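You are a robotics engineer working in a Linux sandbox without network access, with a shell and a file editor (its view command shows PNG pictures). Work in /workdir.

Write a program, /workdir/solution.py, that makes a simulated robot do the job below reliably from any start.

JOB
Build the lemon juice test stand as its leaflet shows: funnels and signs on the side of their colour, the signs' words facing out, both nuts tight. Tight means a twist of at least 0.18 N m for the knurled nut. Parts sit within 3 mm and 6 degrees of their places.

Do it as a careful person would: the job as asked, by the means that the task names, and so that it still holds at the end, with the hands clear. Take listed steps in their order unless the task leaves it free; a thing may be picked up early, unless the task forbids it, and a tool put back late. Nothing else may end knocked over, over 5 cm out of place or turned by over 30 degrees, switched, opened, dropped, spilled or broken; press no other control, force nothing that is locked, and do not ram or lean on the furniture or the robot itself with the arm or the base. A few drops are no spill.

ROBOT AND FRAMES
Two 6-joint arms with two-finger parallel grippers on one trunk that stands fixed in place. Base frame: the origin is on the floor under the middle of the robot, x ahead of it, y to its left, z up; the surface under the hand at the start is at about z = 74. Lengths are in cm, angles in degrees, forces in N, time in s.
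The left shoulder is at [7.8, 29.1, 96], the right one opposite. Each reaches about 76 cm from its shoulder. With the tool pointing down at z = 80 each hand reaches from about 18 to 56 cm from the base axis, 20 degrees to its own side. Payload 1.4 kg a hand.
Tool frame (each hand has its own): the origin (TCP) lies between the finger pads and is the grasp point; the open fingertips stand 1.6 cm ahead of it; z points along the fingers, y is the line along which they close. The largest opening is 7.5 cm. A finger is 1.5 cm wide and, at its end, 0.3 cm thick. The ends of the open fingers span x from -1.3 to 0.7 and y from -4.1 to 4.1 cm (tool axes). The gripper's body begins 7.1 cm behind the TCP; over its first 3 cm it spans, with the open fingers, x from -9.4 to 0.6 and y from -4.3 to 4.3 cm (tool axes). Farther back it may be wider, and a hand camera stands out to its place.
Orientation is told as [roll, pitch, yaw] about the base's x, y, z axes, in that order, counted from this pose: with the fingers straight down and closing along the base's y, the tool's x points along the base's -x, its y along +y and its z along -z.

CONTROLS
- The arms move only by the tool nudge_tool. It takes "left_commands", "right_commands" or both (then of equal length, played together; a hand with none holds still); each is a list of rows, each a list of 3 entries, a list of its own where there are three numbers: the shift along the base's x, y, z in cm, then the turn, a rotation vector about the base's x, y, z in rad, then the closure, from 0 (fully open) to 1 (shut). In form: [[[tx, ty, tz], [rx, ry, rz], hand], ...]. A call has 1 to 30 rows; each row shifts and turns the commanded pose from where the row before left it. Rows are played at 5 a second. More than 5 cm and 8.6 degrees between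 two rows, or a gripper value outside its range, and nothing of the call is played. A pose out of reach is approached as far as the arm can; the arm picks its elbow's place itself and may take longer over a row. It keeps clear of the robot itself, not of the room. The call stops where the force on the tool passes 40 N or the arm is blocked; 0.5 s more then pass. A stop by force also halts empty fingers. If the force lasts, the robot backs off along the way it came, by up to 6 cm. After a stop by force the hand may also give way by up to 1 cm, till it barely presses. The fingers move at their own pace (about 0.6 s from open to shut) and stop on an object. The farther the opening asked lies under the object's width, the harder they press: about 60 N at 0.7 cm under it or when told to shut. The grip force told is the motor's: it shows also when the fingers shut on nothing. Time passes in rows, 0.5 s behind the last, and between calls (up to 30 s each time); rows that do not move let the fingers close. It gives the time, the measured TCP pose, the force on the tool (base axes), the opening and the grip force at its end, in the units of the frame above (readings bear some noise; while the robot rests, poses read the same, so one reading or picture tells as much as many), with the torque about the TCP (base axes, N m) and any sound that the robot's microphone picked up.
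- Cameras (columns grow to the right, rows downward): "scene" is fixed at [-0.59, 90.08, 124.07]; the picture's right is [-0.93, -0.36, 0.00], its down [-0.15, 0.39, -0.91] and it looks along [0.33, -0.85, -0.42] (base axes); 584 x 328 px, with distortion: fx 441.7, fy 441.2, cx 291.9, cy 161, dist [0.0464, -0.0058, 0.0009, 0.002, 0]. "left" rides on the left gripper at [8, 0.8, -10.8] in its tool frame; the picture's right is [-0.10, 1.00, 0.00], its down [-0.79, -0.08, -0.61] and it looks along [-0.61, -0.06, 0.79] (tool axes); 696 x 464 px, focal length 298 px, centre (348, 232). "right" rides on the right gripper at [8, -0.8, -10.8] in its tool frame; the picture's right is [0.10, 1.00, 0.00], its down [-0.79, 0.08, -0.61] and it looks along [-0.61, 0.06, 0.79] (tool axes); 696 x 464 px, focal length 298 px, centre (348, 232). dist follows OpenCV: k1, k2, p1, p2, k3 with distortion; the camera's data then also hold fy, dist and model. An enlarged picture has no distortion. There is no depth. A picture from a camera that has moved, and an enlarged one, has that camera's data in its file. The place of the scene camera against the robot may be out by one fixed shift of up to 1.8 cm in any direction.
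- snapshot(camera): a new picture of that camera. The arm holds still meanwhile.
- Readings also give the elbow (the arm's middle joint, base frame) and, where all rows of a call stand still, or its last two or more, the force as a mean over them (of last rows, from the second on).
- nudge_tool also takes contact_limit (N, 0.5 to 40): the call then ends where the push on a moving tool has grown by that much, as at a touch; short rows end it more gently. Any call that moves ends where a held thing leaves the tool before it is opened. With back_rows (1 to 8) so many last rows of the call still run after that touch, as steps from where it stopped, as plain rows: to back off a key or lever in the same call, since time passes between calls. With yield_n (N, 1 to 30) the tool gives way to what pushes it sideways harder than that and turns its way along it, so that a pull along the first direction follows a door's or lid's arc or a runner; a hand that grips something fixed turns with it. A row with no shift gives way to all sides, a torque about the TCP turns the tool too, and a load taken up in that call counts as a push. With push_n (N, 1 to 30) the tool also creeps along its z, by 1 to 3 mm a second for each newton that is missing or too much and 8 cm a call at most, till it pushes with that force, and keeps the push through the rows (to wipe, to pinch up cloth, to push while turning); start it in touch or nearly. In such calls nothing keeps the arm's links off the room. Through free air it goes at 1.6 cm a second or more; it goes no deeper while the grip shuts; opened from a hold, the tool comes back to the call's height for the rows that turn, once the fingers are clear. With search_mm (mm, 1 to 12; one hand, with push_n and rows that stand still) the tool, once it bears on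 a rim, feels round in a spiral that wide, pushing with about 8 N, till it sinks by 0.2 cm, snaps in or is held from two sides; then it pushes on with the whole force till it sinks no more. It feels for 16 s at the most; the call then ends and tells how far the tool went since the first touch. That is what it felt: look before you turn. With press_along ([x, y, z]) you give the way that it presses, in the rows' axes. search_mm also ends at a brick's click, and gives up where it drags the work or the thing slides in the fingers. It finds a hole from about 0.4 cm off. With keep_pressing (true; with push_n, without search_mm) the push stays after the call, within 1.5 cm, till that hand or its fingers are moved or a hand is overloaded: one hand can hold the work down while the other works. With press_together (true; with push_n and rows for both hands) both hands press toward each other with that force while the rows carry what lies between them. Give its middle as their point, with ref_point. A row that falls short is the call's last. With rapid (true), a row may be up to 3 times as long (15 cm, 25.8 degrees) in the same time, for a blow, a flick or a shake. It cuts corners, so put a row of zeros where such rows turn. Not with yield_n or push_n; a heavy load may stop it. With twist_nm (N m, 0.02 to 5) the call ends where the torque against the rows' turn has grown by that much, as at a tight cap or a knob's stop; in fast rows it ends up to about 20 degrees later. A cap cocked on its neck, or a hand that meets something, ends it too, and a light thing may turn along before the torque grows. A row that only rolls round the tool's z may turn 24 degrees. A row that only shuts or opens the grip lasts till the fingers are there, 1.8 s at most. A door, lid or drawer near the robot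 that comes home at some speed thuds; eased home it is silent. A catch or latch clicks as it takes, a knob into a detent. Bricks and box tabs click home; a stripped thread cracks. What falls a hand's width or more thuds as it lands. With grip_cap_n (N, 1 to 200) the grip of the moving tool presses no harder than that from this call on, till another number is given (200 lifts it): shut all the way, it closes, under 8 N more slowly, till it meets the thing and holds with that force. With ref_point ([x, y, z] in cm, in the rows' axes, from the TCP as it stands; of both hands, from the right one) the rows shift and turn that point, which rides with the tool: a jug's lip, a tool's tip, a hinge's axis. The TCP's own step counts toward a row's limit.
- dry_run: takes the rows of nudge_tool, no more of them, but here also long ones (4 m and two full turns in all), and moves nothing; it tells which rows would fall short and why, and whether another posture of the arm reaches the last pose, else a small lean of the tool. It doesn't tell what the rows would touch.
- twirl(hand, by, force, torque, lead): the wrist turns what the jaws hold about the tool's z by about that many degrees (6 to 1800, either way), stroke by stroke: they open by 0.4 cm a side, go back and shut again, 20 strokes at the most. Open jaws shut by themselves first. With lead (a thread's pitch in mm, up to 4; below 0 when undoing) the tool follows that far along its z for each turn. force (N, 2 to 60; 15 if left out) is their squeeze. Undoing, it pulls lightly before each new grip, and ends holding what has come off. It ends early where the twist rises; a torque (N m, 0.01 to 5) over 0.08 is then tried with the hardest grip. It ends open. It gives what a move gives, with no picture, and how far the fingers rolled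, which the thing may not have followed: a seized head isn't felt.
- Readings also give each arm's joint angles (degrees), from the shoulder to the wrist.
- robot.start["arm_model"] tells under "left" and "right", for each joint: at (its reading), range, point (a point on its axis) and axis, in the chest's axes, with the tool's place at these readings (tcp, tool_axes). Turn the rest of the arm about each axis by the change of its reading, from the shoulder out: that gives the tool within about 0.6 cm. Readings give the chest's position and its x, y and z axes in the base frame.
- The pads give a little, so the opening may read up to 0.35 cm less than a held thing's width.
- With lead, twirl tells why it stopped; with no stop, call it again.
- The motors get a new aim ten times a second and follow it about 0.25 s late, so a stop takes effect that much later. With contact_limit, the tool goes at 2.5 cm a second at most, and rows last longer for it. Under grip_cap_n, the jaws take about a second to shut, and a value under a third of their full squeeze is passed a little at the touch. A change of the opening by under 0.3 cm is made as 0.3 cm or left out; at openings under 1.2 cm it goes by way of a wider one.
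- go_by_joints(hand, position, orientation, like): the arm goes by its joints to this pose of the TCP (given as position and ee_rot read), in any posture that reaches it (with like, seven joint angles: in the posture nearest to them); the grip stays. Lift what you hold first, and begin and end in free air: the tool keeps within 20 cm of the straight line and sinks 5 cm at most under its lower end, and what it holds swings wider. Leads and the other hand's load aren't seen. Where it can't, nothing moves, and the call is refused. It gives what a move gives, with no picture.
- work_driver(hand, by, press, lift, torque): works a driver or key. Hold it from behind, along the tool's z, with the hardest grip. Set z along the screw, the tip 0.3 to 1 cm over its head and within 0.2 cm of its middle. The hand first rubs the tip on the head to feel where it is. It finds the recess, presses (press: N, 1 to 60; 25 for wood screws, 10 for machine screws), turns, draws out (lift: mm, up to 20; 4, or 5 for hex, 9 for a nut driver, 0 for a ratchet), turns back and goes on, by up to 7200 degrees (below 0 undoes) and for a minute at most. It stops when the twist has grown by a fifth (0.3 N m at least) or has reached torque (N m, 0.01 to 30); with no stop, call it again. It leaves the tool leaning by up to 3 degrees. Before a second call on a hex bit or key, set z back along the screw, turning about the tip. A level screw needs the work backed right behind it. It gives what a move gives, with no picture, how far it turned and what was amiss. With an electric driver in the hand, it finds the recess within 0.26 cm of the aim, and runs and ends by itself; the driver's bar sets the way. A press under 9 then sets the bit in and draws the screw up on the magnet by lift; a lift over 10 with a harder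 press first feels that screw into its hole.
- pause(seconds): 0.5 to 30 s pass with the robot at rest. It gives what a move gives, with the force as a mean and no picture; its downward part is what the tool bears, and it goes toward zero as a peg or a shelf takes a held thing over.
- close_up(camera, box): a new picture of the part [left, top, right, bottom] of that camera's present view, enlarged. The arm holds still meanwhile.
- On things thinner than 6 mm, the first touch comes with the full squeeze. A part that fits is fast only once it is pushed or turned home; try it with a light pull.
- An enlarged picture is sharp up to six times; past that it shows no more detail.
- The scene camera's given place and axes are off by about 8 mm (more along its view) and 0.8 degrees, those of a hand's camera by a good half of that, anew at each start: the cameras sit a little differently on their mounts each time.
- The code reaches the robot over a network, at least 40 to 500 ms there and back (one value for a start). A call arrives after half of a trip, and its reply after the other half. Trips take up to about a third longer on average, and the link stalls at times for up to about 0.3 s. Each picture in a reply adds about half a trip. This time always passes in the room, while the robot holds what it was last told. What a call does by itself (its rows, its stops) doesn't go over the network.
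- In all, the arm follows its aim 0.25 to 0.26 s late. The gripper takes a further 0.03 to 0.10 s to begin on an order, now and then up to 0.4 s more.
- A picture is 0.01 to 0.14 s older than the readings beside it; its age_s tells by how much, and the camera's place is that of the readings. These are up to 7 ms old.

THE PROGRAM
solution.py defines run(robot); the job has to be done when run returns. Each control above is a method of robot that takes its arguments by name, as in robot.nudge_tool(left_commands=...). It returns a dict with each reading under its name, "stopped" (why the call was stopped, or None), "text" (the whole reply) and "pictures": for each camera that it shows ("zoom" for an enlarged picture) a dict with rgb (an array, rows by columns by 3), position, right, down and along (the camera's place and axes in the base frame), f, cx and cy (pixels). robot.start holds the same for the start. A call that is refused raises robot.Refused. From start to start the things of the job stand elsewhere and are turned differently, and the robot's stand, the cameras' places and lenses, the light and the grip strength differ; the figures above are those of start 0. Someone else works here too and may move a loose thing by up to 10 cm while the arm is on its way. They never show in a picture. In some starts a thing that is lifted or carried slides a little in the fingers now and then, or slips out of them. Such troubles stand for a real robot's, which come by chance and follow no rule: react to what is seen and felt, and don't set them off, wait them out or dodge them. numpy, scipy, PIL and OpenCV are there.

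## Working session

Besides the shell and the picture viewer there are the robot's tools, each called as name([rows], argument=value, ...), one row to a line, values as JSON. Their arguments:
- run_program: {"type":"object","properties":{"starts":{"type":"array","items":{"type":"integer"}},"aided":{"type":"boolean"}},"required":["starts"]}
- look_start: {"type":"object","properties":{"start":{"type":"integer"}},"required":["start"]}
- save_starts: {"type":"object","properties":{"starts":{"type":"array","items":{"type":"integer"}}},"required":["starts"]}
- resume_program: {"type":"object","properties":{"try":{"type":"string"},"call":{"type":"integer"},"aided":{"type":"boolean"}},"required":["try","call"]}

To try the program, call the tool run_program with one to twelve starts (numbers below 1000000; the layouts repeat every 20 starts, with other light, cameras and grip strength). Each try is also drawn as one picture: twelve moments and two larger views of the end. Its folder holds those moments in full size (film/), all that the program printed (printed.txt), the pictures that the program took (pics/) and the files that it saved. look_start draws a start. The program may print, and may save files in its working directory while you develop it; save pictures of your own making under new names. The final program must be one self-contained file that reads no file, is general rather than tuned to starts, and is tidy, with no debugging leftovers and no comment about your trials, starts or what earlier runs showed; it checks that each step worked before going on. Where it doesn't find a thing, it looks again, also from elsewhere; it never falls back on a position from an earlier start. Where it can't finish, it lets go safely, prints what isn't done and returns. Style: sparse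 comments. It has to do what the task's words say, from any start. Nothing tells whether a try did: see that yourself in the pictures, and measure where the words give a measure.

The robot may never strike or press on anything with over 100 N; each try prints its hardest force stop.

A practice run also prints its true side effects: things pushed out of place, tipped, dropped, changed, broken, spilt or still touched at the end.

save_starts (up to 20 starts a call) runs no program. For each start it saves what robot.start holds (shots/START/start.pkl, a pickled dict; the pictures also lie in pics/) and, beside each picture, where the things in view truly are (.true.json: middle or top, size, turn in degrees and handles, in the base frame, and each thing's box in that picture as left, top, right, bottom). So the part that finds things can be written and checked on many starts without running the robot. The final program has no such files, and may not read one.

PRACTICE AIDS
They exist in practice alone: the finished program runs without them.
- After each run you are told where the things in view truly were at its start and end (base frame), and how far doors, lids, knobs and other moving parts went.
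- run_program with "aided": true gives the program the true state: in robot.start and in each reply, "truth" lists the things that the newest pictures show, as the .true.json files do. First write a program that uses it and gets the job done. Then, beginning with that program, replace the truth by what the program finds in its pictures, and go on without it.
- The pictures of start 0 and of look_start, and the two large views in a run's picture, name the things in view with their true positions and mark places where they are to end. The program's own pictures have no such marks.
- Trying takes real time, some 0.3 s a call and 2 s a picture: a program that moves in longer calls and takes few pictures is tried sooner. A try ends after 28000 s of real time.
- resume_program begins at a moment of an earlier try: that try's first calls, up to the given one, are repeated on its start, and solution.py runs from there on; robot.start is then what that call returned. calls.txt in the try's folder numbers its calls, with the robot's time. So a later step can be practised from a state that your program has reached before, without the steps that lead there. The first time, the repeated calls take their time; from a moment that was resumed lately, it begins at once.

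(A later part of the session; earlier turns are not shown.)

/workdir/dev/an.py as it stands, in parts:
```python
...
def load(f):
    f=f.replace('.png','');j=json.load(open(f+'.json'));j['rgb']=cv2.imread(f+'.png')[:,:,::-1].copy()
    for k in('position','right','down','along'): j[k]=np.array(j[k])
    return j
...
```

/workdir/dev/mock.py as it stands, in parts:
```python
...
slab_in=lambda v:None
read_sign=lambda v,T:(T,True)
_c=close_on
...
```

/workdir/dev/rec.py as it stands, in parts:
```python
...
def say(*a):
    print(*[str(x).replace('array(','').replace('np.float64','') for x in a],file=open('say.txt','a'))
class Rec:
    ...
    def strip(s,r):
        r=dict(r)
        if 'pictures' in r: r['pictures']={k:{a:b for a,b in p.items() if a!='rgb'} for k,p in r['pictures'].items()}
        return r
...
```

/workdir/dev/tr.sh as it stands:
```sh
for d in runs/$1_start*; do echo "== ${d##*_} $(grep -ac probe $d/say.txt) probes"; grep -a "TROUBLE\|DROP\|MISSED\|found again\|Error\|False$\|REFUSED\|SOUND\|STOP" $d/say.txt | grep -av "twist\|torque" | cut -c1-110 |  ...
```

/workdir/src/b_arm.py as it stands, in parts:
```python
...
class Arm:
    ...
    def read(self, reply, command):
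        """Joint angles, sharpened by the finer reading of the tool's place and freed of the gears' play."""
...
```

```bash
cd /workdir && sed -i 's/^read_sign=lambda v,T:/read_sign=lambda r,v,T:/' dev/mock.py && python3 dev/mock.py 0 2>&1 | tail -3
```

```text
1232.0000000000045 842 cone [('seat', 'left', 14, [45.97,  8.91]))]
1246.3000000000045 847 cone [('seat', 'left', 14, [45.97,  8.91]))]
layout 0 sim 1288 calls 875 cpu 10
```

run_program(starts=[120,121,122,123,124,125,126,127,128,129,130,131])

```text
start 120: the program ran to its end; ended at 1702 s after 864 calls; force stops 0; side effects: none; picture: runs/049_start120/film.png
truly, at the start (base frame, cm): marble slab middle [44.0, 4.0, 75.1], turned -101.0 degrees; funnel bridge middle [30.9, 4.5, 74.6], turned -90.0 degrees; square post middle [52.0, 36.6, 81.4], turned -79.0 degrees; test glass middle [27.8, 44.2, 77.8], turned -43.0 degrees; blue sign middle [47.8, 27.7, 77.7], turned -79.0 degrees; blue funnel middle [66.7, -37.2, 76.7], turned -74.0 degrees; pip sieve middle [36.3, -21.1, 75.6], turned 177.0 degrees; reamer cone middle [21.5, 0.7, 76.7], turned 163.0 degrees; square post middle [53.3, 29.5, 81.4], turned -79.0 degrees; test glass middle [27.2, 35.1, 77.8], turned 159.0 degrees; red sign middle [46.1, 36.3, 77.7], turned -79.0 degrees; red funnel middle [53.4, -21.8, 76.7], turned -118.0 degrees; pip sieve middle [30.1, -34.3, 75.6], turned -23.0 degrees; reamer cone middle [40.6, -33.1, 76.7], turned -130.0 degrees; knurled nut middle [35.6, 23.3, 74.8], turned -103.0 degrees; knurled nut middle [23.8, 7.9, 74.8], turned 1.0 degrees
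truly, at the end (base frame, cm): marble slab middle [44.0, 4.0, 75.1], turned -101.0 degrees; funnel bridge middle [45.0, 3.8, 87.0], turned -100.0 degrees; square post middle [47.3, 16.0, 81.6], turned -102.0 degrees; test glass middle [45.9, 8.9, 79.3], turned -99.0 degrees; blue sign middle [42.0, 15.3, 77.5], turned -101.0 degrees; blue funnel middle [45.1, 9.1, 87.9], turned -99.0 degrees; pip sieve middle [43.9, -1.2, 91.2], turned -102.0 degrees; reamer cone middle [43.9, -1.2, 92.7], turned 170.0 degrees; square post middle [42.7, -8.5, 81.6], turned -103.0 degrees; test glass middle [44.0, -1.3, 79.3], turned 104.0 degrees; red sign middle [37.9, -5.9, 77.5], turned -101.0 degrees; red funnel middle [43.1, -1.0, 87.9], turned -102.0 degrees; pip sieve middle [46.0, 9.1, 91.2], turned -9.0 degrees; reamer cone middle [46.0, 9.1, 92.7], turned -99.0 degrees; knurled nut middle [47.3, 16.0, 88.4], turned 116.0 degrees; knurled nut middle [42.7, -8.5, 88.4], turned -152.0 degrees
The stand is built.

start 121: the program ran to its end; ended at 1674 s after 831 calls; force stops 0; side effects: none; picture: runs/049_start121/film.png
truly, at the start (base frame, cm): marble slab middle [44.3, -4.1, 75.1], turned -87.0 degrees; funnel bridge middle [28.2, -7.0, 74.6], turned -89.0 degrees; square post middle [49.5, 25.7, 81.4], turned -102.0 degrees; test glass middle [56.4, -1.3, 77.8], turned 109.0 degrees; blue sign middle [42.1, 19.1, 77.7], turned -102.0 degrees; blue funnel middle [55.5, -44.3, 76.7], turned 89.0 degrees; pip sieve middle [38.8, -25.3, 75.6], turned -91.0 degrees; reamer cone middle [25.4, -30.7, 76.7], turned -48.0 degrees; square post middle [47.9, 18.7, 81.4], turned -102.0 degrees; test glass middle [48.9, 37.4, 77.8], turned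 -65.0 degrees; red sign middle [44.0, 27.7, 77.7], turned -102.0 degrees; red funnel middle [50.8, -26.5, 76.7], turned 85.0 degrees; pip sieve middle [41.3, -38.9, 75.6], turned -85.0 degrees; reamer cone middle [28.9, -43.0, 76.7], turned -43.0 degrees; knurled nut middle [55.3, 7.2, 74.8], turned 172.0 degrees; knurled nut middle [33.4, 12.8, 74.8], turned 47.0 degrees
truly, at the end (base frame, cm): marble slab middle [44.3, -4.1, 75.1], turned -87.0 degrees; funnel bridge middle [45.2, -4.1, 87.0], turned -87.0 degrees; square post middle [44.6, 8.3, 81.6], turned -88.0 degrees; test glass middle [45.6, -9.2, 79.3], turned 112.0 degrees; blue sign middle [39.6, 6.4, 77.5], turned -87.0 degrees; blue funnel middle [44.1, 1.1, 87.9], turned -87.0 degrees; pip sieve middle [45.7, -9.3, 91.2], turned -87.0 degrees; reamer cone middle [45.7, -9.3, 92.7], turned 3.0 degrees; square post middle [46.0, -16.5, 81.6], turned -179.0 degrees; test glass middle [45.0, 1.1, 79.3], turned -119.0 degrees; red sign middle [40.8, -15.2, 77.5], turned -87.0 degrees; red funnel middle [44.7, -9.4, 87.9], turned -86.0 degrees; pip sieve middle [45.1, 1.2, 91.2], turned -87.0 degrees; reamer cone middle [45.1, 1.3, 92.7], turned 93.0 degrees; knurled nut middle [46.0, -16.5, 88.4], turned -136.0 degrees; knurled nut middle [44.6, 8.3, 88.4], turned 14.0 degrees
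The stand is built.

start 122: the program ran to its end; ended at 1654 s after 888 calls; force stops 0; side effects: none; picture: runs/049_start122/film.png
truly, at the start (base frame, cm): marble slab middle [47.9, 8.8, 75.1], turned -94.0 degrees; funnel bridge middle [32.6, 8.6, 74.6], turned -101.0 degrees; square post middle [49.1, 39.5, 81.4], turned -84.0 degrees; test glass middle [22.8, 22.5, 77.8], turned 170.0 degrees; blue sign middle [44.2, 30.9, 77.7], turned -84.0 degrees; blue funnel middle [63.2, -26.7, 76.7], turned 7.0 degrees; pip sieve middle [39.8, -14.0, 75.6], turned -93.0 degrees; reamer cone middle [29.7, -19.7, 76.7], turned 104.0 degrees; square post middle [49.9, 32.4, 81.4], turned -84.0 degrees; test glass middle [59.0, 50.7, 77.8], turned 119.0 degrees; red sign middle [43.3, 39.7, 77.7], turned -84.0 degrees; red funnel middle [51.6, -12.6, 76.7], turned -93.0 degrees; pip sieve middle [40.3, -30.6, 75.6], turned 64.0 degrees; reamer cone middle [26.3, -28.1, 76.7], turned -52.0 degrees; knurled nut middle [22.8, 14.8, 74.8], turned -20.0 degrees; knurled nut middle [30.7, 26.9, 74.8], turned -155.0 degrees
truly, at the end (base frame, cm): marble slab middle [47.9, 8.8, 75.1], turned -94.0 degrees; funnel bridge middle [48.8, 8.7, 87.0], turned -94.0 degrees; square post middle [49.8, 21.1, 81.6], turned -96.0 degrees; test glass middle [48.5, 3.6, 79.3], turned -120.0 degrees; blue sign middle [44.5, 19.8, 77.5], turned -94.0 degrees; blue funnel middle [48.3, 13.8, 87.9], turned -94.0 degrees; pip sieve middle [48.6, 3.4, 91.2], turned -94.0 degrees; reamer cone middle [48.6, 3.4, 92.7], turned 86.0 degrees; square post middle [48.1, -3.7, 81.6], turned -96.0 degrees; test glass middle [49.2, 13.9, 79.3], turned 70.0 degrees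; red sign middle [43.0, -1.7, 77.5], turned -94.0 degrees; red funnel middle [47.6, 3.5, 87.9], turned -94.0 degrees; pip sieve middle [49.3, 13.7, 91.2], turned 175.0 degrees; reamer cone middle [49.4, 13.7, 92.7], turned -4.0 degrees; knurled nut middle [48.1, -3.7, 88.4], turned -51.0 degrees; knurled nut middle [49.8, 21.1, 88.4], turned 66.0 degrees
The stand is built.

start 123: the program ran to its end; ended at 2212 s after 983 calls; force stops 0; side effects: none; picture: runs/049_start123/film.png
truly, at the start (base frame, cm): marble slab middle [58.3, -2.9, 75.1], turned -76.0 degrees; funnel bridge middle [38.9, -14.5, 74.6], turned -91.0 degrees; square post middle [62.1, 32.5, 81.4], turned -74.0 degrees; test glass middle [36.4, 6.2, 77.8], turned 34.0 degrees; blue sign middle [58.7, 23.2, 77.7], turned -74.0 degrees; blue funnel middle [63.3, -38.7, 76.7], turned -70.0 degrees; pip sieve middle [48.3, -27.5, 75.6], turned -89.0 degrees; reamer cone middle [38.7, -35.2, 76.7], turned -153.0 degrees; square post middle [64.1, 25.5, 81.4], turned -74.0 degrees; test glass middle [43.0, 16.4, 77.8], turned 123.0 degrees; red sign middle [56.3, 31.7, 77.7], turned -74.0 degrees; red funnel middle [60.0, -25.2, 76.7], turned -87.0 degrees; pip sieve middle [49.4, -47.3, 75.6], turned 26.0 degrees; reamer cone middle [35.6, -44.3, 76.7], turned 27.0 degrees; knurled nut middle [46.4, 27.3, 74.8], turned 107.0 degrees; knurled nut middle [36.8, 34.8, 74.8], turned -94.0 degrees
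truly, at the end (base frame, cm): marble slab middle [58.3, -2.9, 75.1], turned -76.0 degrees; funnel bridge middle [59.2, -2.6, 87.0], turned -75.0 degrees; square post middle [56.2, 9.5, 81.6], turned -78.0 degrees; test glass middle [60.6, -7.6, 79.3], turned -12.0 degrees; blue sign middle [51.6, 6.5, 77.5], turned -75.0 degrees; blue funnel middle [56.9, 2.1, 87.9], turned -75.0 degrees; pip sieve middle [60.4, -7.6, 91.2], turned -75.0 degrees; reamer cone middle [60.5, -7.7, 92.7], turned -75.0 degrees; square post middle [62.4, -14.7, 81.6], turned -168.0 degrees; test glass middle [58.0, 2.5, 79.3], turned 121.0 degrees; red sign middle [56.9, -14.3, 77.5], turned -76.0 degrees; red funnel middle [59.6, -7.9, 87.9], turned -75.0 degrees; pip sieve middle [57.8, 2.3, 91.2], turned 104.0 degrees; reamer cone middle [57.8, 2.4, 92.7], turned 104.0 degrees; knurled nut middle [62.4, -14.8, 88.4], turned 24.0 degrees; knurled nut middle [56.2, 9.5, 88.4], turned -149.0 degrees
The stand is built.

start 124: the program ran to its end; ended at 1639 s after 895 calls; force stops 0; side effects: none; picture: runs/049_start124/film.png
truly, at the start (base frame, cm): marble slab middle [50.4, 0.3, 75.1], turned -88.0 degrees; funnel bridge middle [34.8, 7.8, 74.6], turned -79.0 degrees; square post middle [56.1, 37.6, 81.4], turned -88.0 degrees; test glass middle [40.4, 38.7, 77.8], turned 7.0 degrees; blue sign middle [50.6, 29.3, 77.7], turned -88.0 degrees; blue funnel middle [60.9, -40.3, 76.7], turned 150.0 degrees; pip sieve middle [36.3, -16.1, 75.6], turned -70.0 degrees; reamer cone middle [25.4, -11.9, 76.7], turned -121.0 degrees; square post middle [56.4, 30.4, 81.4], turned -88.0 degrees; test glass middle [28.2, 39.3, 77.8], turned 68.0 degrees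; red sign middle [50.2, 38.1, 77.7], turned -88.0 degrees; red funnel middle [49.3, -21.5, 76.7], turned -84.0 degrees; pip sieve middle [41.3, -35.0, 75.6], turned 161.0 degrees; reamer cone middle [25.7, -29.8, 76.7], turned -123.0 degrees; knurled nut middle [39.2, 31.6, 74.8], turned 21.0 degrees; knurled nut middle [23.2, -1.8, 74.8], turned -147.0 degrees
truly, at the end (base frame, cm): marble slab middle [50.4, 0.3, 75.1], turned -88.0 degrees; funnel bridge middle [51.3, 0.3, 87.0], turned -88.0 degrees; square post middle [50.8, 12.8, 81.6], turned -90.0 degrees; test glass middle [51.5, -4.8, 79.3], turned -51.0 degrees; blue sign middle [45.7, 10.9, 77.5], turned -87.0 degrees; blue funnel middle [50.0, 5.4, 87.9], turned -84.0 degrees; pip sieve middle [51.6, -4.8, 91.2], turned -88.0 degrees; reamer cone middle [51.7, -4.8, 92.7], turned -178.0 degrees; square post middle [51.9, -12.2, 81.6], turned 180.0 degrees; test glass middle [51.1, 5.5, 79.3], turned -15.0 degrees; red sign middle [46.6, -10.7, 77.5], turned -88.0 degrees; red funnel middle [50.6, -4.9, 87.9], turned -87.0 degrees; pip sieve middle [50.9, 5.6, 91.2], turned -87.0 degrees; reamer cone middle [50.9, 5.5, 92.7], turned -87.0 degrees; knurled nut middle [50.8, 12.8, 88.4], turned -141.0 degrees; knurled nut middle [51.9, -12.2, 88.4], turned -97.0 degrees
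The stand is built.

start 125: the program ran to its end; ended at 2328 s after 1167 calls; force stops 0; side effects: none; picture: runs/049_start125/film.png
truly, at the start (base frame, cm): marble slab middle [58.4, -1.2, 75.1], turned -77.0 degrees; funnel bridge middle [42.0, 1.1, 74.6], turned -96.0 degrees; square post middle [68.4, 31.9, 81.4], turned -90.0 degrees; test glass middle [38.9, 27.7, 77.8], turned -57.0 degrees; blue sign middle [62.7, 23.9, 77.7], turned -90.0 degrees; blue funnel middle [69.5, -43.1, 76.7], turned 81.0 degrees; pip sieve middle [42.1, -44.9, 75.6], turned -159.0 degrees; reamer cone middle [38.9, -30.5, 76.7], turned 129.0 degrees; square post middle [68.5, 24.7, 81.4], turned -90.0 degrees; test glass middle [51.0, 35.8, 77.8], turned 174.0 degrees; red sign middle [62.6, 32.7, 77.7], turned -90.0 degrees; red funnel middle [61.9, -24.5, 76.7], turned -83.0 degrees; pip sieve middle [48.9, -25.7, 75.6], turned 3.0 degrees; reamer cone middle [54.1, -50.5, 76.7], turned -141.0 degrees; knurled nut middle [45.3, 22.8, 74.8], turned -81.0 degrees; knurled nut middle [33.7, 12.4, 74.8], turned -95.0 degrees
truly, at the end (base frame, cm): marble slab middle [58.4, -1.2, 75.1], turned -77.0 degrees; funnel bridge middle [59.3, -1.0, 87.0], turned -77.0 degrees; square post middle [56.7, 11.3, 81.6], turned -170.0 degrees; test glass middle [60.6, -6.1, 79.3], turned -90.0 degrees; blue sign middle [51.9, 8.5, 77.5], turned -77.0 degrees; blue funnel middle [57.3, 4.0, 87.9], turned -76.0 degrees; pip sieve middle [58.3, 4.2, 91.2], turned -167.0 degrees; reamer cone middle [60.6, -5.9, 92.7], turned -167.0 degrees; square post middle [62.1, -13.2, 81.6], turned 101.0 degrees; test glass middle [58.2, 4.1, 79.3], turned 155.0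 degrees; red sign middle [56.7, -12.7, 77.5], turned -78.0 degrees; red funnel middle [59.6, -6.2, 87.9], turned -77.0 degrees; pip sieve middle [60.5, -5.9, 91.2], turned 13.0 degrees; reamer cone middle [58.3, 4.3, 92.7], turned -77.0 degrees; knurled nut middle [56.6, 11.3, 88.4], turned -127.0 degrees; knurled nut middle [62.1, -13.2, 88.4], turned -173.0 degrees
The stand is built.

start 126: the program ran to its end; ended at 1687 s after 848 calls; force stops 0; side effects: none; picture: runs/049_start126/film.png
truly, at the start (base frame, cm): marble slab middle [47.3, -4.6, 75.1], turned -95.0 degrees; funnel bridge middle [32.9, -5.1, 74.6], turned -99.0 degrees; square post middle [55.6, 24.4, 81.4], turned -103.0 degrees; test glass middle [23.8, 6.8, 77.8], turned 177.0 degrees; blue sign middle [48.1, 17.9, 77.7], turned -103.0 degrees; blue funnel middle [51.6, -39.6, 76.7], turned -171.0 degrees; pip sieve middle [34.2, -29.4, 75.6], turned -32.0 degrees; reamer cone middle [22.3, -10.5, 76.7], turned 155.0 degrees; square post middle [54.0, 17.4, 81.4], turned -103.0 degrees; test glass middle [31.9, 26.6, 77.8], turned -8.0 degrees; red sign middle [50.1, 26.5, 77.7], turned -103.0 degrees; red funnel middle [51.5, -27.2, 76.7], turned -93.0 degrees; pip sieve middle [28.2, -47.7, 75.6], turned -142.0 degrees; reamer cone middle [40.0, -40.9, 76.7], turned 64.0 degrees; knurled nut middle [38.0, 17.3, 74.8], turned -160.0 degrees; knurled nut middle [28.3, 18.2, 74.8], turned 131.0 degrees
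truly, at the end (base frame, cm): marble slab middle [47.3, -4.6, 75.1], turned -95.0 degrees; funnel bridge middle [48.4, -4.6, 87.0], turned -94.0 degrees; square post middle [49.4, 7.8, 81.6], turned -97.0 degrees; test glass middle [47.9, -9.9, 79.3], turned 140.0 degrees; blue sign middle [44.0, 6.5, 77.5], turned -95.0 degrees; blue funnel middle [47.9, 0.6, 87.9], turned -96.0 degrees; pip sieve middle [48.1, -9.8, 91.2], turned -5.0 degrees; reamer cone middle [48.2, -9.8, 92.7], turned 85.0 degrees; square post middle [47.3, -17.1, 81.6], turned 173.0 degrees; test glass middle [48.7, 0.5, 79.3], turned -28.0 degrees; red sign middle [42.3, -15.0, 77.5], turned -95.0 degrees; red funnel middle [47.1, -9.7, 87.9], turned -94.0 degrees; pip sieve middle [48.9, 0.5, 91.2], turned -5.0 degrees; reamer cone middle [49.0, 0.6, 92.7], turned 85.0 degrees; knurled nut middle [47.3, -17.0, 88.4], turned 37.0 degrees; knurled nut middle [49.4, 7.7, 88.4], turned 124.0 degrees
The stand is built.

start 127: the program ran to its end; ended at 1899 s after 950 calls; force stops 0; side effects: none; picture: runs/049_start127/film.png
truly, at the start (base frame, cm): marble slab middle [54.9, 2.7, 75.1], turned -75.0 degrees; funnel bridge middle [36.5, 1.5, 74.6], turned -91.0 degrees; square post middle [60.2, 32.2, 81.4], turned -94.0 degrees; test glass middle [32.3, 22.5, 77.8], turned -73.0 degrees; blue sign middle [53.9, 24.7, 77.7], turned -94.0 degrees; blue funnel middle [75.3, -34.0, 76.7], turned -168.0 degrees; pip sieve middle [39.6, -19.6, 75.6], turned 176.0 degrees; reamer cone middle [25.8, -27.3, 76.7], turned 147.0 degrees; square post middle [59.8, 25.1, 81.4], turned -94.0 degrees; test glass middle [42.4, 34.1, 77.8], turned -138.0 degrees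; red sign middle [54.5, 33.4, 77.7], turned -94.0 degrees; red funnel middle [55.6, -21.5, 76.7], turned 173.0 degrees; pip sieve middle [51.0, -34.0, 75.6], turned 165.0 degrees; reamer cone middle [36.8, -44.2, 76.7], turned -48.0 degrees; knurled nut middle [43.3, 43.3, 74.8], turned -138.0 degrees; knurled nut middle [26.7, 12.0, 74.8], turned -108.0 degrees
truly, at the end (base frame, cm): marble slab middle [54.9, 2.7, 75.1], turned -75.0 degrees; funnel bridge middle [55.8, 3.0, 87.0], turned -75.0 degrees; square post middle [52.6, 15.0, 81.6], turned -77.0 degrees; test glass middle [57.2, -2.0, 79.3], turned -53.0 degrees; blue sign middle [48.1, 12.1, 77.5], turned -75.0 degrees; blue funnel middle [53.4, 7.8, 87.9], turned -75.0 degrees; pip sieve middle [57.1, -1.9, 91.2], turned -164.0 degrees; reamer cone middle [57.1, -2.0, 92.7], turned -164.0 degrees; square post middle [59.1, -9.1, 81.6], turned -167.0 degrees; test glass middle [54.5, 8.1, 79.3], turned 179.0 degrees; red sign middle [53.6, -8.8, 77.5], turned -75.0 degrees; red funnel middle [56.2, -2.2, 87.9], turned -74.0 degrees; pip sieve middle [54.3, 8.2, 91.2], turned -165.0 degrees; reamer cone middle [54.3, 8.2, 92.7], turned 15.0 degrees; knurled nut middle [52.6, 15.0, 88.4], turned 36.0 degrees; knurled nut middle [59.1, -9.1, 88.4], turned 180.0 degrees
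The stand is built.

start 128: the program ran to its end; ended at 1854 s after 982 calls; force stops 0; side effects: none; picture: runs/049_start128/film.png
truly, at the start (base frame, cm): marble slab middle [52.3, 8.3, 75.1], turned 99.0 degrees; funnel bridge middle [34.4, -13.3, 74.6], turned -86.0 degrees; square post middle [60.2, 44.1, 81.4], turned -70.0 degrees; test glass middle [36.0, 23.8, 77.8], turned -20.0 degrees; blue sign middle [57.4, 34.6, 77.7], turned -70.0 degrees; blue funnel middle [61.4, -30.3, 76.7], turned -100.0 degrees; pip sieve middle [48.9, -15.7, 75.6], turned -67.0 degrees; reamer cone middle [54.3, -40.4, 76.7], turned 140.0 degrees; square post middle [62.6, 37.3, 81.4], turned -70.0 degrees; test glass middle [75.6, 30.8, 77.8], turned 94.0 degrees; red sign middle [54.4, 42.9, 77.7], turned -70.0 degrees; red funnel middle [61.6, -15.5, 76.7], turned -93.0 degrees; pip sieve middle [48.5, -28.7, 75.6], turned -90.0 degrees; reamer cone middle [72.0, -26.9, 76.7], turned -92.0 degrees; knurled nut middle [45.0, 47.9, 74.8], turned -156.0 degrees; knurled nut middle [35.5, 30.9, 74.8], turned 5.0 degrees
truly, at the end (base frame, cm): marble slab middle [52.3, 8.3, 75.1], turned 99.0 degrees; funnel bridge middle [51.2, 8.1, 87.0], turned -81.0 degrees; square post middle [53.1, -4.2, 81.6], turned -84.0 degrees; test glass middle [50.4, 13.3, 79.3], turned -10.0 degrees; blue sign middle [58.1, -1.7, 77.5], turned 99.0 degrees; blue funnel middle [52.9, 3.0, 87.9], turned 100.0 degrees; pip sieve middle [50.6, 13.3, 91.2], turned -81.0 degrees; reamer cone middle [52.0, 2.8, 92.7], turned -171.0 degrees; square post middle [49.4, 20.5, 81.6], turned -84.0 degrees; test glass middle [52.0, 3.0, 79.3], turned 58.0 degrees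; red sign middle [54.8, 19.7, 77.5], turned 98.0 degrees; red funnel middle [51.4, 13.4, 87.9], turned 99.0 degrees; pip sieve middle [51.9, 2.8, 91.2], turned -81.0 degrees; reamer cone middle [50.6, 13.4, 92.7], turned -81.0 degrees; knurled nut middle [53.2, -4.2, 88.4], turned 113.0 degrees; knurled nut middle [49.4, 20.5, 88.4], turned 46.0 degrees
The stand is built.

start 129: the program ran to its end; ended at 1855 s after 968 calls; force stops 0; side effects: none; picture: runs/049_start129/film.png
truly, at the start (base frame, cm): marble slab middle [55.0, 8.3, 75.1], turned -81.0 degrees; funnel bridge middle [39.3, 5.6, 74.6], turned -97.0 degrees; square post middle [55.7, 37.7, 81.4], turned -90.0 degrees; test glass middle [38.8, 44.5, 77.8], turned 39.0 degrees; blue sign middle [49.9, 29.7, 77.7], turned -90.0 degrees; blue funnel middle [59.5, -37.7, 76.7], turned 129.0 degrees; pip sieve middle [41.3, -17.3, 75.6], turned -75.0 degrees; reamer cone middle [28.9, -10.3, 76.7], turned 172.0 degrees; square post middle [55.7, 30.5, 81.4], turned -90.0 degrees; test glass middle [32.5, 25.1, 77.8], turned 109.0 degrees; red sign middle [49.9, 38.5, 77.7], turned -90.0 degrees; red funnel middle [57.1, -14.4, 76.7], turned -80.0 degrees; pip sieve middle [40.6, -28.9, 75.6], turned -97.0 degrees; reamer cone middle [29.9, -20.4, 76.7], turned -113.0 degrees; knurled nut middle [38.7, 28.6, 74.8], turned 49.0 degrees; knurled nut middle [28.1, 11.5, 74.8], turned -154.0 degrees
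truly, at the end (base frame, cm): marble slab middle [55.0, 8.3, 75.1], turned -81.0 degrees; funnel bridge middle [56.0, 8.4, 87.0], turned -81.0 degrees; square post middle [54.1, 20.7, 81.6], turned -84.0 degrees; test glass middle [55.1, 13.5, 79.3], turned -13.0 degrees; blue sign middle [49.2, 18.3, 77.5], turned -81.0 degrees; blue funnel middle [54.2, 13.4, 87.9], turned -81.0 degrees; pip sieve middle [56.7, 3.3, 91.2], turned 8.0 degrees; reamer cone middle [56.8, 3.3, 92.7], turned -172.0 degrees; square post middle [57.8, -3.9, 81.6], turned -173.0 degrees; test glass middle [56.7, 3.3, 79.3], turned 117.0 degrees; red sign middle [52.4, -3.0, 77.5], turned -82.0 degrees; red funnel middle [55.8, 3.1, 87.9], turned -82.0 degrees; pip sieve middle [55.0, 13.5, 91.2], turned 9.0 degrees; reamer cone middle [55.1, 13.5, 92.7], turned -81.0 degrees; knurled nut middle [54.1, 20.7, 88.4], turned -127.0 degrees; knurled nut middle [57.8, -3.9, 88.4], turned 129.0 degrees
The stand is built.

start 130: the program ran to its end; ended at 1839 s after 1001 calls; force stops 0; side effects: none; picture: runs/049_start130/film.png
truly, at the start (base frame, cm): marble slab middle [55.4, 12.6, 75.1], turned -96.0 degrees; funnel bridge middle [38.5, 13.2, 74.6], turned 94.0 degrees; square post middle [53.4, 42.4, 81.4], turned -93.0 degrees; test glass middle [49.1, 60.0, 77.8], turned 72.0 degrees; blue sign middle [47.1, 34.8, 77.7], turned -93.0 degrees; blue funnel middle [64.6, -23.1, 76.7], turned -64.0 degrees; pip sieve middle [51.2, -21.3, 75.6], turned 90.0 degrees; reamer cone middle [29.6, -13.3, 76.7], turned 4.0 degrees; square post middle [52.9, 35.2, 81.4], turned -93.0 degrees; test glass middle [65.9, 41.0, 77.8], turned 42.0 degrees; red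 sign middle [47.6, 43.6, 77.7], turned -93.0 degrees; red funnel middle [58.6, -9.8, 76.7], turned 106.0 degrees; pip sieve middle [40.3, -31.7, 75.6], turned -96.0 degrees; reamer cone middle [37.7, -19.7, 76.7], turned 82.0 degrees; knurled nut middle [29.2, 27.1, 74.8], turned 174.0 degrees; knurled nut middle [52.5, 50.9, 74.8], turned -13.0 degrees
truly, at the end (base frame, cm): marble slab middle [55.4, 12.6, 75.1], turned -96.0 degrees; funnel bridge middle [56.4, 12.5, 87.0], turned 84.0 degrees; square post middle [57.7, 24.9, 81.6], turned -98.0 degrees; test glass middle [56.8, 17.7, 79.3], turned -24.0 degrees; blue sign middle [52.4, 23.7, 77.5], turned -96.0 degrees; blue funnel middle [55.9, 17.7, 87.9], turned -96.0 degrees; pip sieve middle [55.9, 7.3, 91.2], turned 175.0 degrees; reamer cone middle [56.8, 17.7, 92.7], turned 85.0 degrees; square post middle [55.1, 0.0, 81.6], turned -98.0 degrees; test glass middle [55.8, 7.3, 79.3], turned -24.0 degrees; red sign middle [50.1, 2.3, 77.5], turned -96.0 degrees; red funnel middle [55.0, 7.4, 87.9], turned -97.0 degrees; pip sieve middle [56.7, 17.7, 91.2], turned -6.0 degrees; reamer cone middle [55.9, 7.3, 92.7], turned 85.0 degrees; knurled nut middle [55.1, 0.0, 88.4], turned 173.0 degrees; knurled nut middle [57.7, 24.9, 88.4], turned -58.0 degrees
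The stand is built.

start 131: the program ran to its end; ended at 2018 s after 1008 calls; force stops 0; side effects: none; picture: runs/049_start131/film.png
truly, at the start (base frame, cm): marble slab middle [58.0, -1.2, 75.1], turned 80.0 degrees; funnel bridge middle [41.0, 0.0, 74.6], turned -95.0 degrees; square post middle [61.7, 33.3, 81.4], turned -93.0 degrees; test glass middle [30.5, -6.9, 77.8], turned -15.0 degrees; blue sign middle [55.5, 25.6, 77.7], turned -93.0 degrees; blue funnel middle [71.3, -45.9, 76.7], turned 121.0 degrees; pip sieve middle [50.5, -24.3, 75.6], turned -109.0 degrees; reamer cone middle [31.7, -15.3, 76.7], turned -78.0 degrees; square post middle [61.3, 26.1, 81.4], turned -93.0 degrees; red sign middle [55.9, 34.4, 77.7], turned -93.0 degrees; red funnel middle [65.0, -30.8, 76.7], turned 86.0 degrees; pip sieve middle [45.6, -47.4, 75.6], turned 3.0 degrees; reamer cone middle [37.8, -30.0, 76.7], turned 153.0 degrees; knurled nut middle [41.1, 17.7, 74.8], turned -1.0 degrees; knurled nut middle [39.2, 35.1, 74.8], turned 98.0 degrees; post holder middle [58.8, 29.9, 75.2], turned -93.0 degrees
truly, at the end (base frame, cm): marble slab middle [58.0, -1.2, 75.1], turned 80.0 degrees; funnel bridge middle [57.0, -1.1, 87.0], turned -100.0 degrees; square post middle [54.8, -13.3, 81.6], turned -102.0 degrees; test glass middle [57.8, 4.2, 79.3], turned 22.0 degrees; blue sign middle [60.2, -12.6, 77.5], turned 80.0 degrees; blue funnel middle [57.1, -6.4, 87.9], turned 80.0 degrees; pip sieve middle [58.0, 4.0, 91.2], turned -10.0 degrees; reamer cone middle [58.0, 4.0, 92.7], turned -10.0 degrees; square post middle [59.1, 11.3, 81.6], turned -102.0 degrees; test glass middle [56.0, -6.1, 79.3], turned -43.0 degrees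; red sign middle [64.0, 8.8, 77.5], turned 80.0 degrees; red funnel middle [58.8, 4.0, 87.9], turned 85.0 degrees; pip sieve middle [56.3, -6.3, 91.2], turned -10.0 degrees; reamer cone middle [56.3, -6.3, 92.7], turned 170.0 degrees; knurled nut middle [59.1, 11.3, 88.4], turned -37.0 degrees; knurled nut middle [54.8, -13.3, 88.4], turned 53.0 degrees
The stand is built.
```

```bash
cd /workdir; sh dev/tr.sh 049 12 | cut -c1-160 | head -60; for s in 131 124; do echo == $s; grep -n "funnel" runs/049_start$s/say.txt | tail -42 | cut -c1-150; done
```

```text
== start120 15 probes
      1     TROUBLE the blue funnel is not where it was
      1     found again blue funnel 1.33 [ 66.97 -36.85  76.59] 0
== start121 15 probes
== start122 15 probes
      1     TROUBLE the glass is not where it was
      1     found again glass 1.22 [52.25 52.67 77.84] 0
== start123 16 probes
== start124 17 probes
      1     TROUBLE the arm did not get there
== start125 19 probes
      1     TROUBLE the post has not stayed where it was put
      1     found again post 0.72 [29.96 -0.41 75.05] 90
      1     found again post 0.34 [64.29 24.74 75.23] 93
      1     found again post 0.85 [29.95 -0.42 75.11] 90
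      1     found again post 0.38 [65.17 26.   80.13] 136
      1     found again post 0.76 [30.01 -0.22 75.06] 92
== start126 15 probes
== start127 16 probes
== start128 18 probes
== start129 17 probes
== start130 15 probes
== start131 15 probes
      1    STOP 222 stopped in row 6 (left hand): the arm was blocked; the commanded pose is now the measured one
      1     TROUBLE the nut is not where it was
      1     found again nut 1.06 [43.5  31.45 74.57] 0
== 131
4:      cand red funnel 0.08 0.25 0.21 460 [51.92 35.35]
5:      cand red funnel 0.02 0.18 0.15 509 [ 60.21 -19.37]
6:      cand blue funnel 0.93 0.58 0.53 488 [ 71.45 -44.3 ]
7:      cand blue funnel 0.08 0.25 0.17 494 [51.57 27.12]
8:      cand blue funnel 0.06 0.18 0.13 491 [ 63.69 -38.57]
25:stock [ 27.5  98.5 -57.5  53. ] [('slab', [57.38,  0.61]), 82), ('bridge', [40.31,  1.25]), 87), ('red funnel', [ 64.52, -28.79]), 87), ('blue funn
619:1612.0 768 red funnel [('pick', 'right', 49, [ 64.52, -28.79])), ('seat', 'right', 49, [57.21,  5.71]))]
620:    see red funnel 0.74 0.34 178 [ 0.3  -0.01 -0.24 -0.08 -0.46 -0.23]
626:    held red funnel 0.69 0.47 161 [-0.21  0.13 -0.18 -0.72 -0.39  1.2 ] 
627:    held red funnel 0.68 0.54 161 [ 0.   -0.01  0.02  0.13  0.02 -0.11] 
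628:1629.3 779 red funnel [('seat', 'right', 49, [57.21,  5.71]))]
629:    held red funnel 0.71 0.33 164 [ 0.29 -0.13  0.21  0.78 -0.47 -1.13] 
633:    held red funnel 0.72 0.66 147 [ 0.01 -0.   -0.01 -0.03  0.01 -0.02] 
638:    held red funnel 0.72 0.6 140 [-0.03  0.04 -0.02 -0.27 -0.05  0.34] 
641:    see red funnel 0.81 0.58 152 [ 0.02 -0.07 -0.17  0.52 -0.36  2.3 ]
642:    see red funnel 0.8 0.58 152 [ 0.02 -0.07 -0.03  0.52 -0.37  2.21]
644:CK 799 funnel1 1654.5 1213 129
645:1654.5 800 blue funnel [('pick', 'right', 56, [ 71.45, -44.3 ])), ('seat', 'right', 56, [55.89, -4.54]))]
646:    see blue funnel 0.73 0.61 179 [ 0.43 -0.   -0.12 -0.19 -0.45 -1.68]
650:    held blue funnel 0.77 0.45 148 [-0.08 -0.27 -0.25  2.1  -1.29 -2.12] 
651:    held blue funnel 0.77 0.51 148 [ 0.02  0.03  0.01 -0.12  0.02  0.15] 
652:1669.8 809 blue funnel [('seat', 'right', 55, [55.89, -4.54]))]
653:    held blue funnel 0.77 0.45 148 [ 0.02 -0.   -0.03  0.09  0.   -0.  ] 
657:    held blue funnel 0.76 0.56 148 [-0.    0.   -0.   -0.   -0.01  0.01] 
663:    held blue funnel 0.74 0.47 130 [-0.06 -0.06 -0.02  0.33 -0.09 -0.51] 
666:    see blue funnel 0.78 0.61 156 [ 0.37 -0.06 -0.04  0.29 -0.2  -0.22]
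667:    see blue funnel 0.78 0.61 156 [ 0.37 -0.06 -0.21  0.29 -0.2  -0.23]
669:CK 833 funnel-1 1700.8 1244 132
694:    base red funnel 0.92 0.88 65 [ 0.09 -0.07  0.   -0.77  0.31  0.  ]
698:    base red funnel 0.96 0.94 30 [-0.02  0.   -0.02 -0.05 -0.02  0.  ]
703:    base red funnel 0.91 0.9 16 [ 0.07 -0.18 -0.02  0.14 -0.02  0.  ]
718:    base blue funnel 0.93 0.89 65 [-0.03  0.02 -0.08 -0.08  0.11  0.  ]
722:    base blue funnel 0.94 0.9 57 [0.01 0.08 0.06 0.   0.01 0.  ]
727:    base blue funnel 0.61 0.54 34 [ 0.1   0.03  0.13 -0.15  0.1   0.  ]
800:    see red funnel 0.83 0.54 42 [-0.1  -0.02 -0.19  0.    0.1   1.57]
801:    see red funnel 0.89 0.83 33 [-0.03  0.17 -0.13 -0.03 -0.1  -0.  ]
802:    see red funnel 0.71 0.69 66 [-0.04  0.43 -0.15  0.02 -0.27 -0.03]
803:    TURN red funnel [ 1.57 -0.   -0.03] 2.4
804:    see blue funnel 0.86 0.78 35 [ 0.07 -0.31 -0.07  0.04  0.15 -0.9 ]
805:    see blue funnel 0.97 0.94 19 [ 0.1  -0.18 -0.03 -0.02 -0.02  0.  ]
806:    see blue funnel 0.73 0.69 42 [ 0.08 -0.01 -0.04 -0.06 -0.1   0.  ]
807:    TURN blue funnel [-0.9  0.   0. ] 0.1
== 124
4:      cand red funnel 0.07 0.22 0.19 459 [46.28 38.25]
5:      cand red funnel 0.01 0.22 0.19 498 [ 42.45 -13.96]
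6:      cand blue funnel 0.93 0.53 0.5 505 [ 59.9  -40.68]
7:      cand blue funnel 0.07 0.23 0.16 488 [46.08 28.96]
8:      cand blue funnel 0.04 0.18 0.1 479 [ 52.33 -35.06]
25:stock [ 18.5  89.5 -53.5  56.5] [('slab', [49.44,  0.68]), -87), ('bridge', [33.74,  8.1 ]), 101), ('red funnel', [ 49.71, -21.12]), -85), ('blue f
436:1232.0 659 red funnel [('pick', 'right', 35, [ 49.71, -21.12])), ('seat', 'right', 35, [50.71, -4.66]))]
437:    see red funnel 0.73 0.49 156 [ 0.03 -0.02 -0.12  0.09  0.02  2.2 ]
441:    held red funnel 0.7 0.62 100 [-0.    0.07 -0.02 -0.37 -0.26 -0.24] 
442:    held red funnel 0.71 0.64 100 [-0.01 -0.02  0.03  0.15  0.07 -0.04] 
443:1250.2 669 red funnel [('seat', 'right', 34, [50.71, -4.66]))]
444:    held red funnel 0.73 0.61 100 [ 0.01  0.01 -0.02 -0.04 -0.08 -0.  ] 
448:    held red funnel 0.76 0.71 82 [ 0.02 -0.01  0.    0.06  0.13 -0.04] 
453:    held red funnel 0.79 0.77 81 [-0.01 -0.    0.01  0.03 -0.   -0.04] 
456:    see red funnel 0.76 0.59 136 [ 0.05 -0.02 -0.06  0.41  0.09  0.35]
457:    see red funnel 0.77 0.6 136 [ 0.05 -0.02 -0.04  0.41  0.08  0.34]
459:CK 693 funnel1 1279.2 900 52
460:1279.2 694 blue funnel [('pick', 'right', 35, [ 59.9 , -40.68])), ('seat', 'right', 35, [50.22,  5.9 ]))]
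461:    see blue funnel 0.71 0.33 169 [ 0.28 -0.14 -0.15 -0.58  0.41 -0.52]
465:    held blue funnel 0.68 0.28 171 [-0.08  0.01  0.    1.84 -0.75  3.11] SLID
466:    held blue funnel 0.66 0.28 171 [ 0.   -0.   -0.    0.04  0.   -0.  ] 
467:1294.1 703 blue funnel [('seat', 'right', 35, [50.22,  5.9 ]))]
468:    held blue funnel 0.7 0.46 171 [-0.03  0.01  0.06  0.06 -0.15 -0.12] 
472:    held blue funnel 0.65 0.44 171 [ 0.01  0.   -0.01  0.01  0.01  0.01] 
478:    held blue funnel 0.72 0.36 144 [-0.1   0.17 -0.14 -1.91 -0.4   0.9 ] SLID
481:    see blue funnel 0.8 0.44 144 [0.21 0.01 0.02 0.71 0.03 1.04]
482:    see blue funnel 0.81 0.46 144 [ 0.21  0.01 -0.11  0.71  0.03  1.09]
484:CK 729 funnel-1 1333.4 937 55
496:    base red funnel 0.88 0.51 70 [-0.14 -0.05  0.01 -0.05  0.19 -0.45]
500:    base red funnel 0.87 0.56 58 [-0.01 -0.02  0.03  0.01  0.03 -0.01]
505:    base red funnel 0.58 0.4 20 [ 0.1   0.09  0.07 -0.02  0.09  0.17]
535:    base blue funnel 0.88 0.82 66 [-0.08 -0.14 -0.2  -0.82  0.19  0.07]
539:    base blue funnel 0.8 0.56 55 [ 0.02 -0.01  0.03 -0.04  0.04  0.04]
544:    base blue funnel 0.83 0.73 19 [ 0.15 -0.19  0.08  0.15  0.11  0.  ]
608:    see red funnel 0.76 0.63 56 [-0.04 -0.15 -0.07 -0.04 -0.05 -0.04]
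609:    see red funnel 0.63 0.54 53 [ 0.02 -0.16 -0.11 -0.05  0.06 -0.06]
610:    see red funnel 0.71 0.62 73 [ 0.04 -0.01 -0.1   0.04 -0.15  0.35]
611:    TURN red funnel [-0.04 -0.06  0.35] 0.0
612:    see blue funnel 0.62 0.51 44 [-0.25  0.21 -0.19 -0.07 -0.04  1.21]
613:    see blue funnel 0.66 0.6 54 [-0.28  0.21 -0.08 -0.01  0.02  1.89]
614:    see blue funnel 0.79 0.7 66 [-0.17  0.43 -0.14  0.04 -0.34  2.28]
615:    TURN blue funnel [1.2  1.89 2.28] 1.2
```

```bash
cd /workdir && for d in runs/049_start1*; do echo $d $(grep -c MISSED $d/say.txt) $(grep "tighten" $d/say.txt | awk '{printf "%s:%s ", $2,$3}'); done; python3 - <<'E'
import pickle,glob,collections,re
c=collections.Counter()
for d in sorted(glob.glob('runs/049_start*')):
    L=pickle.load(open(d+'/log.pkl','rb'))
    for l in L:
        if l and 'text' in l[2]:
            for t in l[2]['text'].split('\n'):
                if 'sound' in t.lower() or 'heard' in t.lower(): c[t[:80]]+=1
print(c)
E
```

```text
runs/049_start120 0 6.0:0.29 12.0:0.09 18.0:0.1 24.0:0.3 30.0:0.42 6.0:0.03 12.0:0.16 18.0:0.34 24.0:0.36
runs/049_start121 0 6.0:0.28 12.0:0.4 6.0:0.22 12.0:0.34 18.0:0.48
runs/049_start122 0 6.0:0.28 12.0:0.36 6.0:0.23 12.0:0.25 18.0:0.36
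runs/049_start123 0 6.0:0.01 12.0:0.28 18.0:0.41 6.0:0.06 12.0:-0.1 18.0:0.27 24.0:0.38
runs/049_start124 0 6.0:0.07 12.0:-0.11 18.0:0.14 24.0:0.5 6.0:0.33 12.0:0.47
runs/049_start125 0 6.0:0.17 12.0:-0.01 18.0:0.0 24.0:0.26 30.0:0.33 36.0:0.39 6.0:0.36
runs/049_start126 0 6.0:0.31 12.0:0.39 6.0:0.22 12.0:0.26 18.0:0.31 24.0:0.36
runs/049_start127 0 6.0:0.3 12.0:0.42 6.0:0.4
runs/049_start128 0 6.0:0.26 12.0:0.33 18.0:0.46 6.0:0.26 12.0:0.3 18.0:0.14 24.0:-0.04 30.0:0.1 36.0:0.37
runs/049_start129 0 6.0:0.28 12.0:0.38 6.0:0.15 12.0:-0.04 18.0:0.17 24.0:0.54
runs/049_start130 0 6.0:0.43 6.0:0.28 12.0:0.37
runs/049_start131 0 6.0:0.56 6.0:0.28 12.0:0.4
Counter()
```

```bash
cd /workdir && for f in $(grep -l "tighten" runs/*/say.txt); do if grep -A1 "tighten" $f | grep -qi "true\|truth"; then echo $f; fi; done | tail -8; sed -n '/def truth/,/^def /p' dev/rec.py
```

```text
runs/047_start86/say.txt
runs/047_start87/say.txt
runs/047_start88/say.txt
runs/047_start89/say.txt
runs/047_start91/say.txt
runs/047_start92/say.txt
runs/047_start93/say.txt
runs/047_start94/say.txt
def truth(*names):
    for l in REC.log[:-6:-1]:
        if l and l[2].get('truth'):
            T=l[2]['truth'];T=T['things'] if isinstance(T,dict) and 'things' in T else T
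            say('    TRUE',[tuple(v for k,v in t.items() if k not in('box','size','foot_top_z')) for t in T if any(n in t['name'] for n in names)]);return
def fresh(room):
```

```bash
cd /workdir && for s in 86 87 88 89 92; do echo == $s; python3 - <<E
import re,ast
L=open('runs/047_start$s/say.txt').read().split('\n')
for i,l in enumerate(L):
    if 'tighten' in l or ('stroke' in l and any('tighten' in m for m in L[i:i+14])) or ('gap' in l and any('tighten' in m for m in L[i:i+8])):
        t=''
        for j in ((i+1,) if 'tighten' in l else (i-1,) if 'gap' in l else ()):
            if 'TRUE' in L[j]: t=[(x[1][2],)+x[2:] for x in ast.literal_eval(L[j].split('TRUE')[1].strip()) if x[1][2]>85]
        print(l[:60],t)
E
done | cut -c1-150
```

```text
== 86
   stroke 27 2.35 [-0.1, 0.07, 0.01] 
   tighten 6.0 0.36 2.49 [(88.4, 53.0, 0)]
   stroke 109 2.33 [0.1, -0.1, 0.12] 
   stroke 108 0.0 [-0.04, -0.04, 0.02] 
   tighten 6.0 0.49 2.46 [(88.4, 55.0, 0), (88.4, 110.0, 0)]
== 87
   stroke 80 2.34 [0.18, -0.05, 0.13] 
   stroke 37 2.44 [0.1, 0.07, -0.01] 
   tighten 6.0 0.3 2.48 [(88.4, -175.0, 0)]
   tighten 12.0 0.37 2.48 [(88.4, -180.0, 1)]
   stroke 129 2.51 [0.06, -0.08, 0.08] 
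   stroke 130 2.38 [0.07, -0.12, 0.07] 
   stroke 1 2.38 [0.0, -0.01, -0.04] 
   tighten 6.0 0.22 2.31 [(88.4, 157.0, 0), (88.4, -178.0, 0)]
   tighten 12.0 0.37 2.31 [(88.4, 152.0, 0), (88.4, -178.0, 0)]
== 88
   stroke 54 2.36 [0.12, -0.06, 0.06] 
   tighten 6.0 0.07 2.32 [(88.4, 49.0, 0)]
   tighten 12.0 0.38 2.32 [(88.4, 47.0, 0)]
   stroke 120 2.34 [0.09, -0.08, 0.28] 
   stroke 51 0.0 [0.01, -0.01, 0.01] 
   tighten 6.0 0.3 2.42 [(88.4, 116.0, 0), (88.4, 49.0, 0)]
   tighten 12.0 0.44 2.42 [(88.4, 110.0, 0), (88.4, 49.0, 0)]
== 89
   stroke 8 2.35 [0.05, 0.01, 0.07] 
   tighten 6.0 0.23 2.35 [(88.4, 131.0, 1)]
   tighten 12.0 0.34 2.32 [(88.4, 127.0, 1)]
   tighten 18.0 0.42 2.32 [(88.4, 121.0, 1)]
   stroke 102 2.35 [0.04, 0.04, -0.33] 
   tighten 6.0 -0.15 2.38 [(88.4, -119.0, 1), (88.4, 124.0, 1)]
   tighten 12.0 0.19 2.3 [(88.4, -119.0, 1), (88.4, 124.0, 1)]
   tighten 18.0 0.47 2.3 [(88.4, -123.0, 1), (88.4, 124.0, 1)]
== 92
   stroke 110 2.42 [0.07, -0.01, 0.08] 
   stroke 109 2.34 [0.11, -0.03, 0.14] 
   stroke 31 2.33 [0.17, -0.03, -0.16] 
   tighten 6.0 0.28 2.44 [(88.4, -124.0, 0)]
   tighten 12.0 0.41 2.44 [(88.4, -130.0, 0)]
   stroke 108 2.31 [0.04, -0.09, 0.27] 
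   stroke 27 2.33 [0.04, -0.08, -0.13] 
   tighten 6.0 0.24 2.48 [(88.4, -128.0, 1), (88.4, 68.0, 1)]
   tighten 12.0 0.19 2.48 [(88.4, -128.0, 1), (88.4, 62.0, 1)]
   tighten 18.0 0.31 2.48 [(88.4, -128.0, 1), (88.4, 57.0, 1)]
   tighten 24.0 0.32 2.5 [(88.4, -128.0, 1), (88.4, 53.0, 1)]
   tighten 30.0 0.2 2.47 [(88.4, -128.0, 0), (88.4, 52.0, 0)]
   tighten 36.0 0.07 2.43 [(88.4, -128.0, 0), (88.4, 52.0, 0)]
   tighten 42.0 -0.1 2.35 [(88.4, -128.0, 0), (88.4, 52.0, 0)]
   tighten 48.0 0.37 2.31 [(88.4, -128.0, 0), (88.4, 52.0, 0)]
```

```bash
cd /workdir && grep -n "has not stayed" -B32 runs/049_start125/say.txt | cut -c1-170; grep -n "found again" -A3 runs/049_start125/say.txt | grep -v "see \|like" | cut -c1-170
```

```text
144-    held glass 0.59 0.43 132 [-0.01  0.01 -0.   -0.07 -0.13  0.07] 
145-369.0 199 glass [('seat', 'left', 34, [58.27,  3.47]))]
146-    held glass 0.59 0.47 132 [ 0.05 -0.02 -0.09  0.26  1.25 -0.28] 
147-    base slab 0.85 0.74 251 [-0.07  0.06 -0.03  0.06 -0.11 -0.14]
148-    came [-0.25  0.18  1.04  0.2   0.57  0.15]
149-     trim 2 [-0.08  0.11 -0.45  0.46  0.12  0.04]
150-    held glass 0.58 0.53 132 [ 0.   -0.   -0.02  0.02 -0.04 -0.01] 
151-    base slab 0.88 0.8 232 [ 0.07  0.1  -0.01  0.01 -0.04  0.11]
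152-     trim 1 [-0.2   0.09 -0.6   0.29  0.62 -0.13]
153-    probe 0.7 [-0.11  0.05  0.15  0.21  0.39  0.16]
154-    down [ 0.5  -0.19  0.2  -0.32 -0.98  0.28]
155-    held glass 0.68 0.58 115 [ 0.53  0.08 -0.42 -0.56  5.27  0.42] SLID
156-    base slab 0.87 0.77 224 [ 0.04 -0.05  0.09  0.03 -0.14 -0.01]
157-    seen [0.03 0.02 0.19 1.83 3.47 0.12] 0.0
158-    see glass 0.58 0.45 134 [ 0.04 -0.03 -0.02 -0.33 -0.12 -0.  ]
159-    see glass 0.54 0.43 136 [-0.08  0.02 -0.02 -0.16  0.1  -0.  ]
160-    result [ 0.03  0.03 -0.07  0.1   0.55 60.17] True
161-CK 219 glass-1 394.3 343 36
162-394.3 220 post [('pick', 'left', 42, [68.93, 24.05])), ('table', 'left', 42, [33. , -0.5])), ('pick', 'right', 35, [33. , -0.5])), ('seat', 'right', 35, [ 61.89, -13.
163-    see post 0.86 0.72 74 [-0.05  0.17 -0.03  0.05  0.1   1.05]
164-    came [ 0.06 -0.07  0.19  0.07  0.22  0.01]
165-     trim 3 [ 0.09 -0.08  0.36  0.19  0.22  0.04]
166-    sank [-0.17 -0.05 -0.93  0.34  1.46  0.04]
167-    sank [ 0.09 -0.11  0.38  0.21  0.2   0.03]
168-    width 1.73
169-    held post 0.83 0.71 43 [ 0.42 -0.   -0.62 -0.01  8.31  0.1 ] SLID
170-    held post 0.82 0.73 59 [-0.37 -0.03  0.32 -0.08 -1.07 -0.2 ] SLID
171-412.5 233 post [('table', 'left', 49, [33. , -6.5])), ('pick', 'right', 35, [33. , -6.5])), ('seat', 'right', 35, [ 61.89, -13.77]))]
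172-    held post 0.83 0.79 59 [-0.    0.    0.01 -0.03  0.11  0.01] 
173-    set [ 0.27 -0.47  0.33 -0.99 -0.79  0.01]
174-    see post 0.06 0.02 96 [ 0.18  0.23  0.    0.06 -0.08  0.08]
175-    see post 0.09 0.02 95 [ 0.14  0.2  -0.01  0.06 -0.07  0.06]
176:    TROUBLE the post has not stayed where it was put
297:    found again post 0.72 [29.96 -0.41 75.05] 90
--
402:    found again post 0.34 [64.29 24.74 75.23] 93
--
523:    found again post 0.85 [29.95 -0.42 75.11] 90
--
626:    found again post 0.38 [65.17 26.   80.13] 136
--
747:    found again post 0.76 [30.01 -0.22 75.06] 92
```

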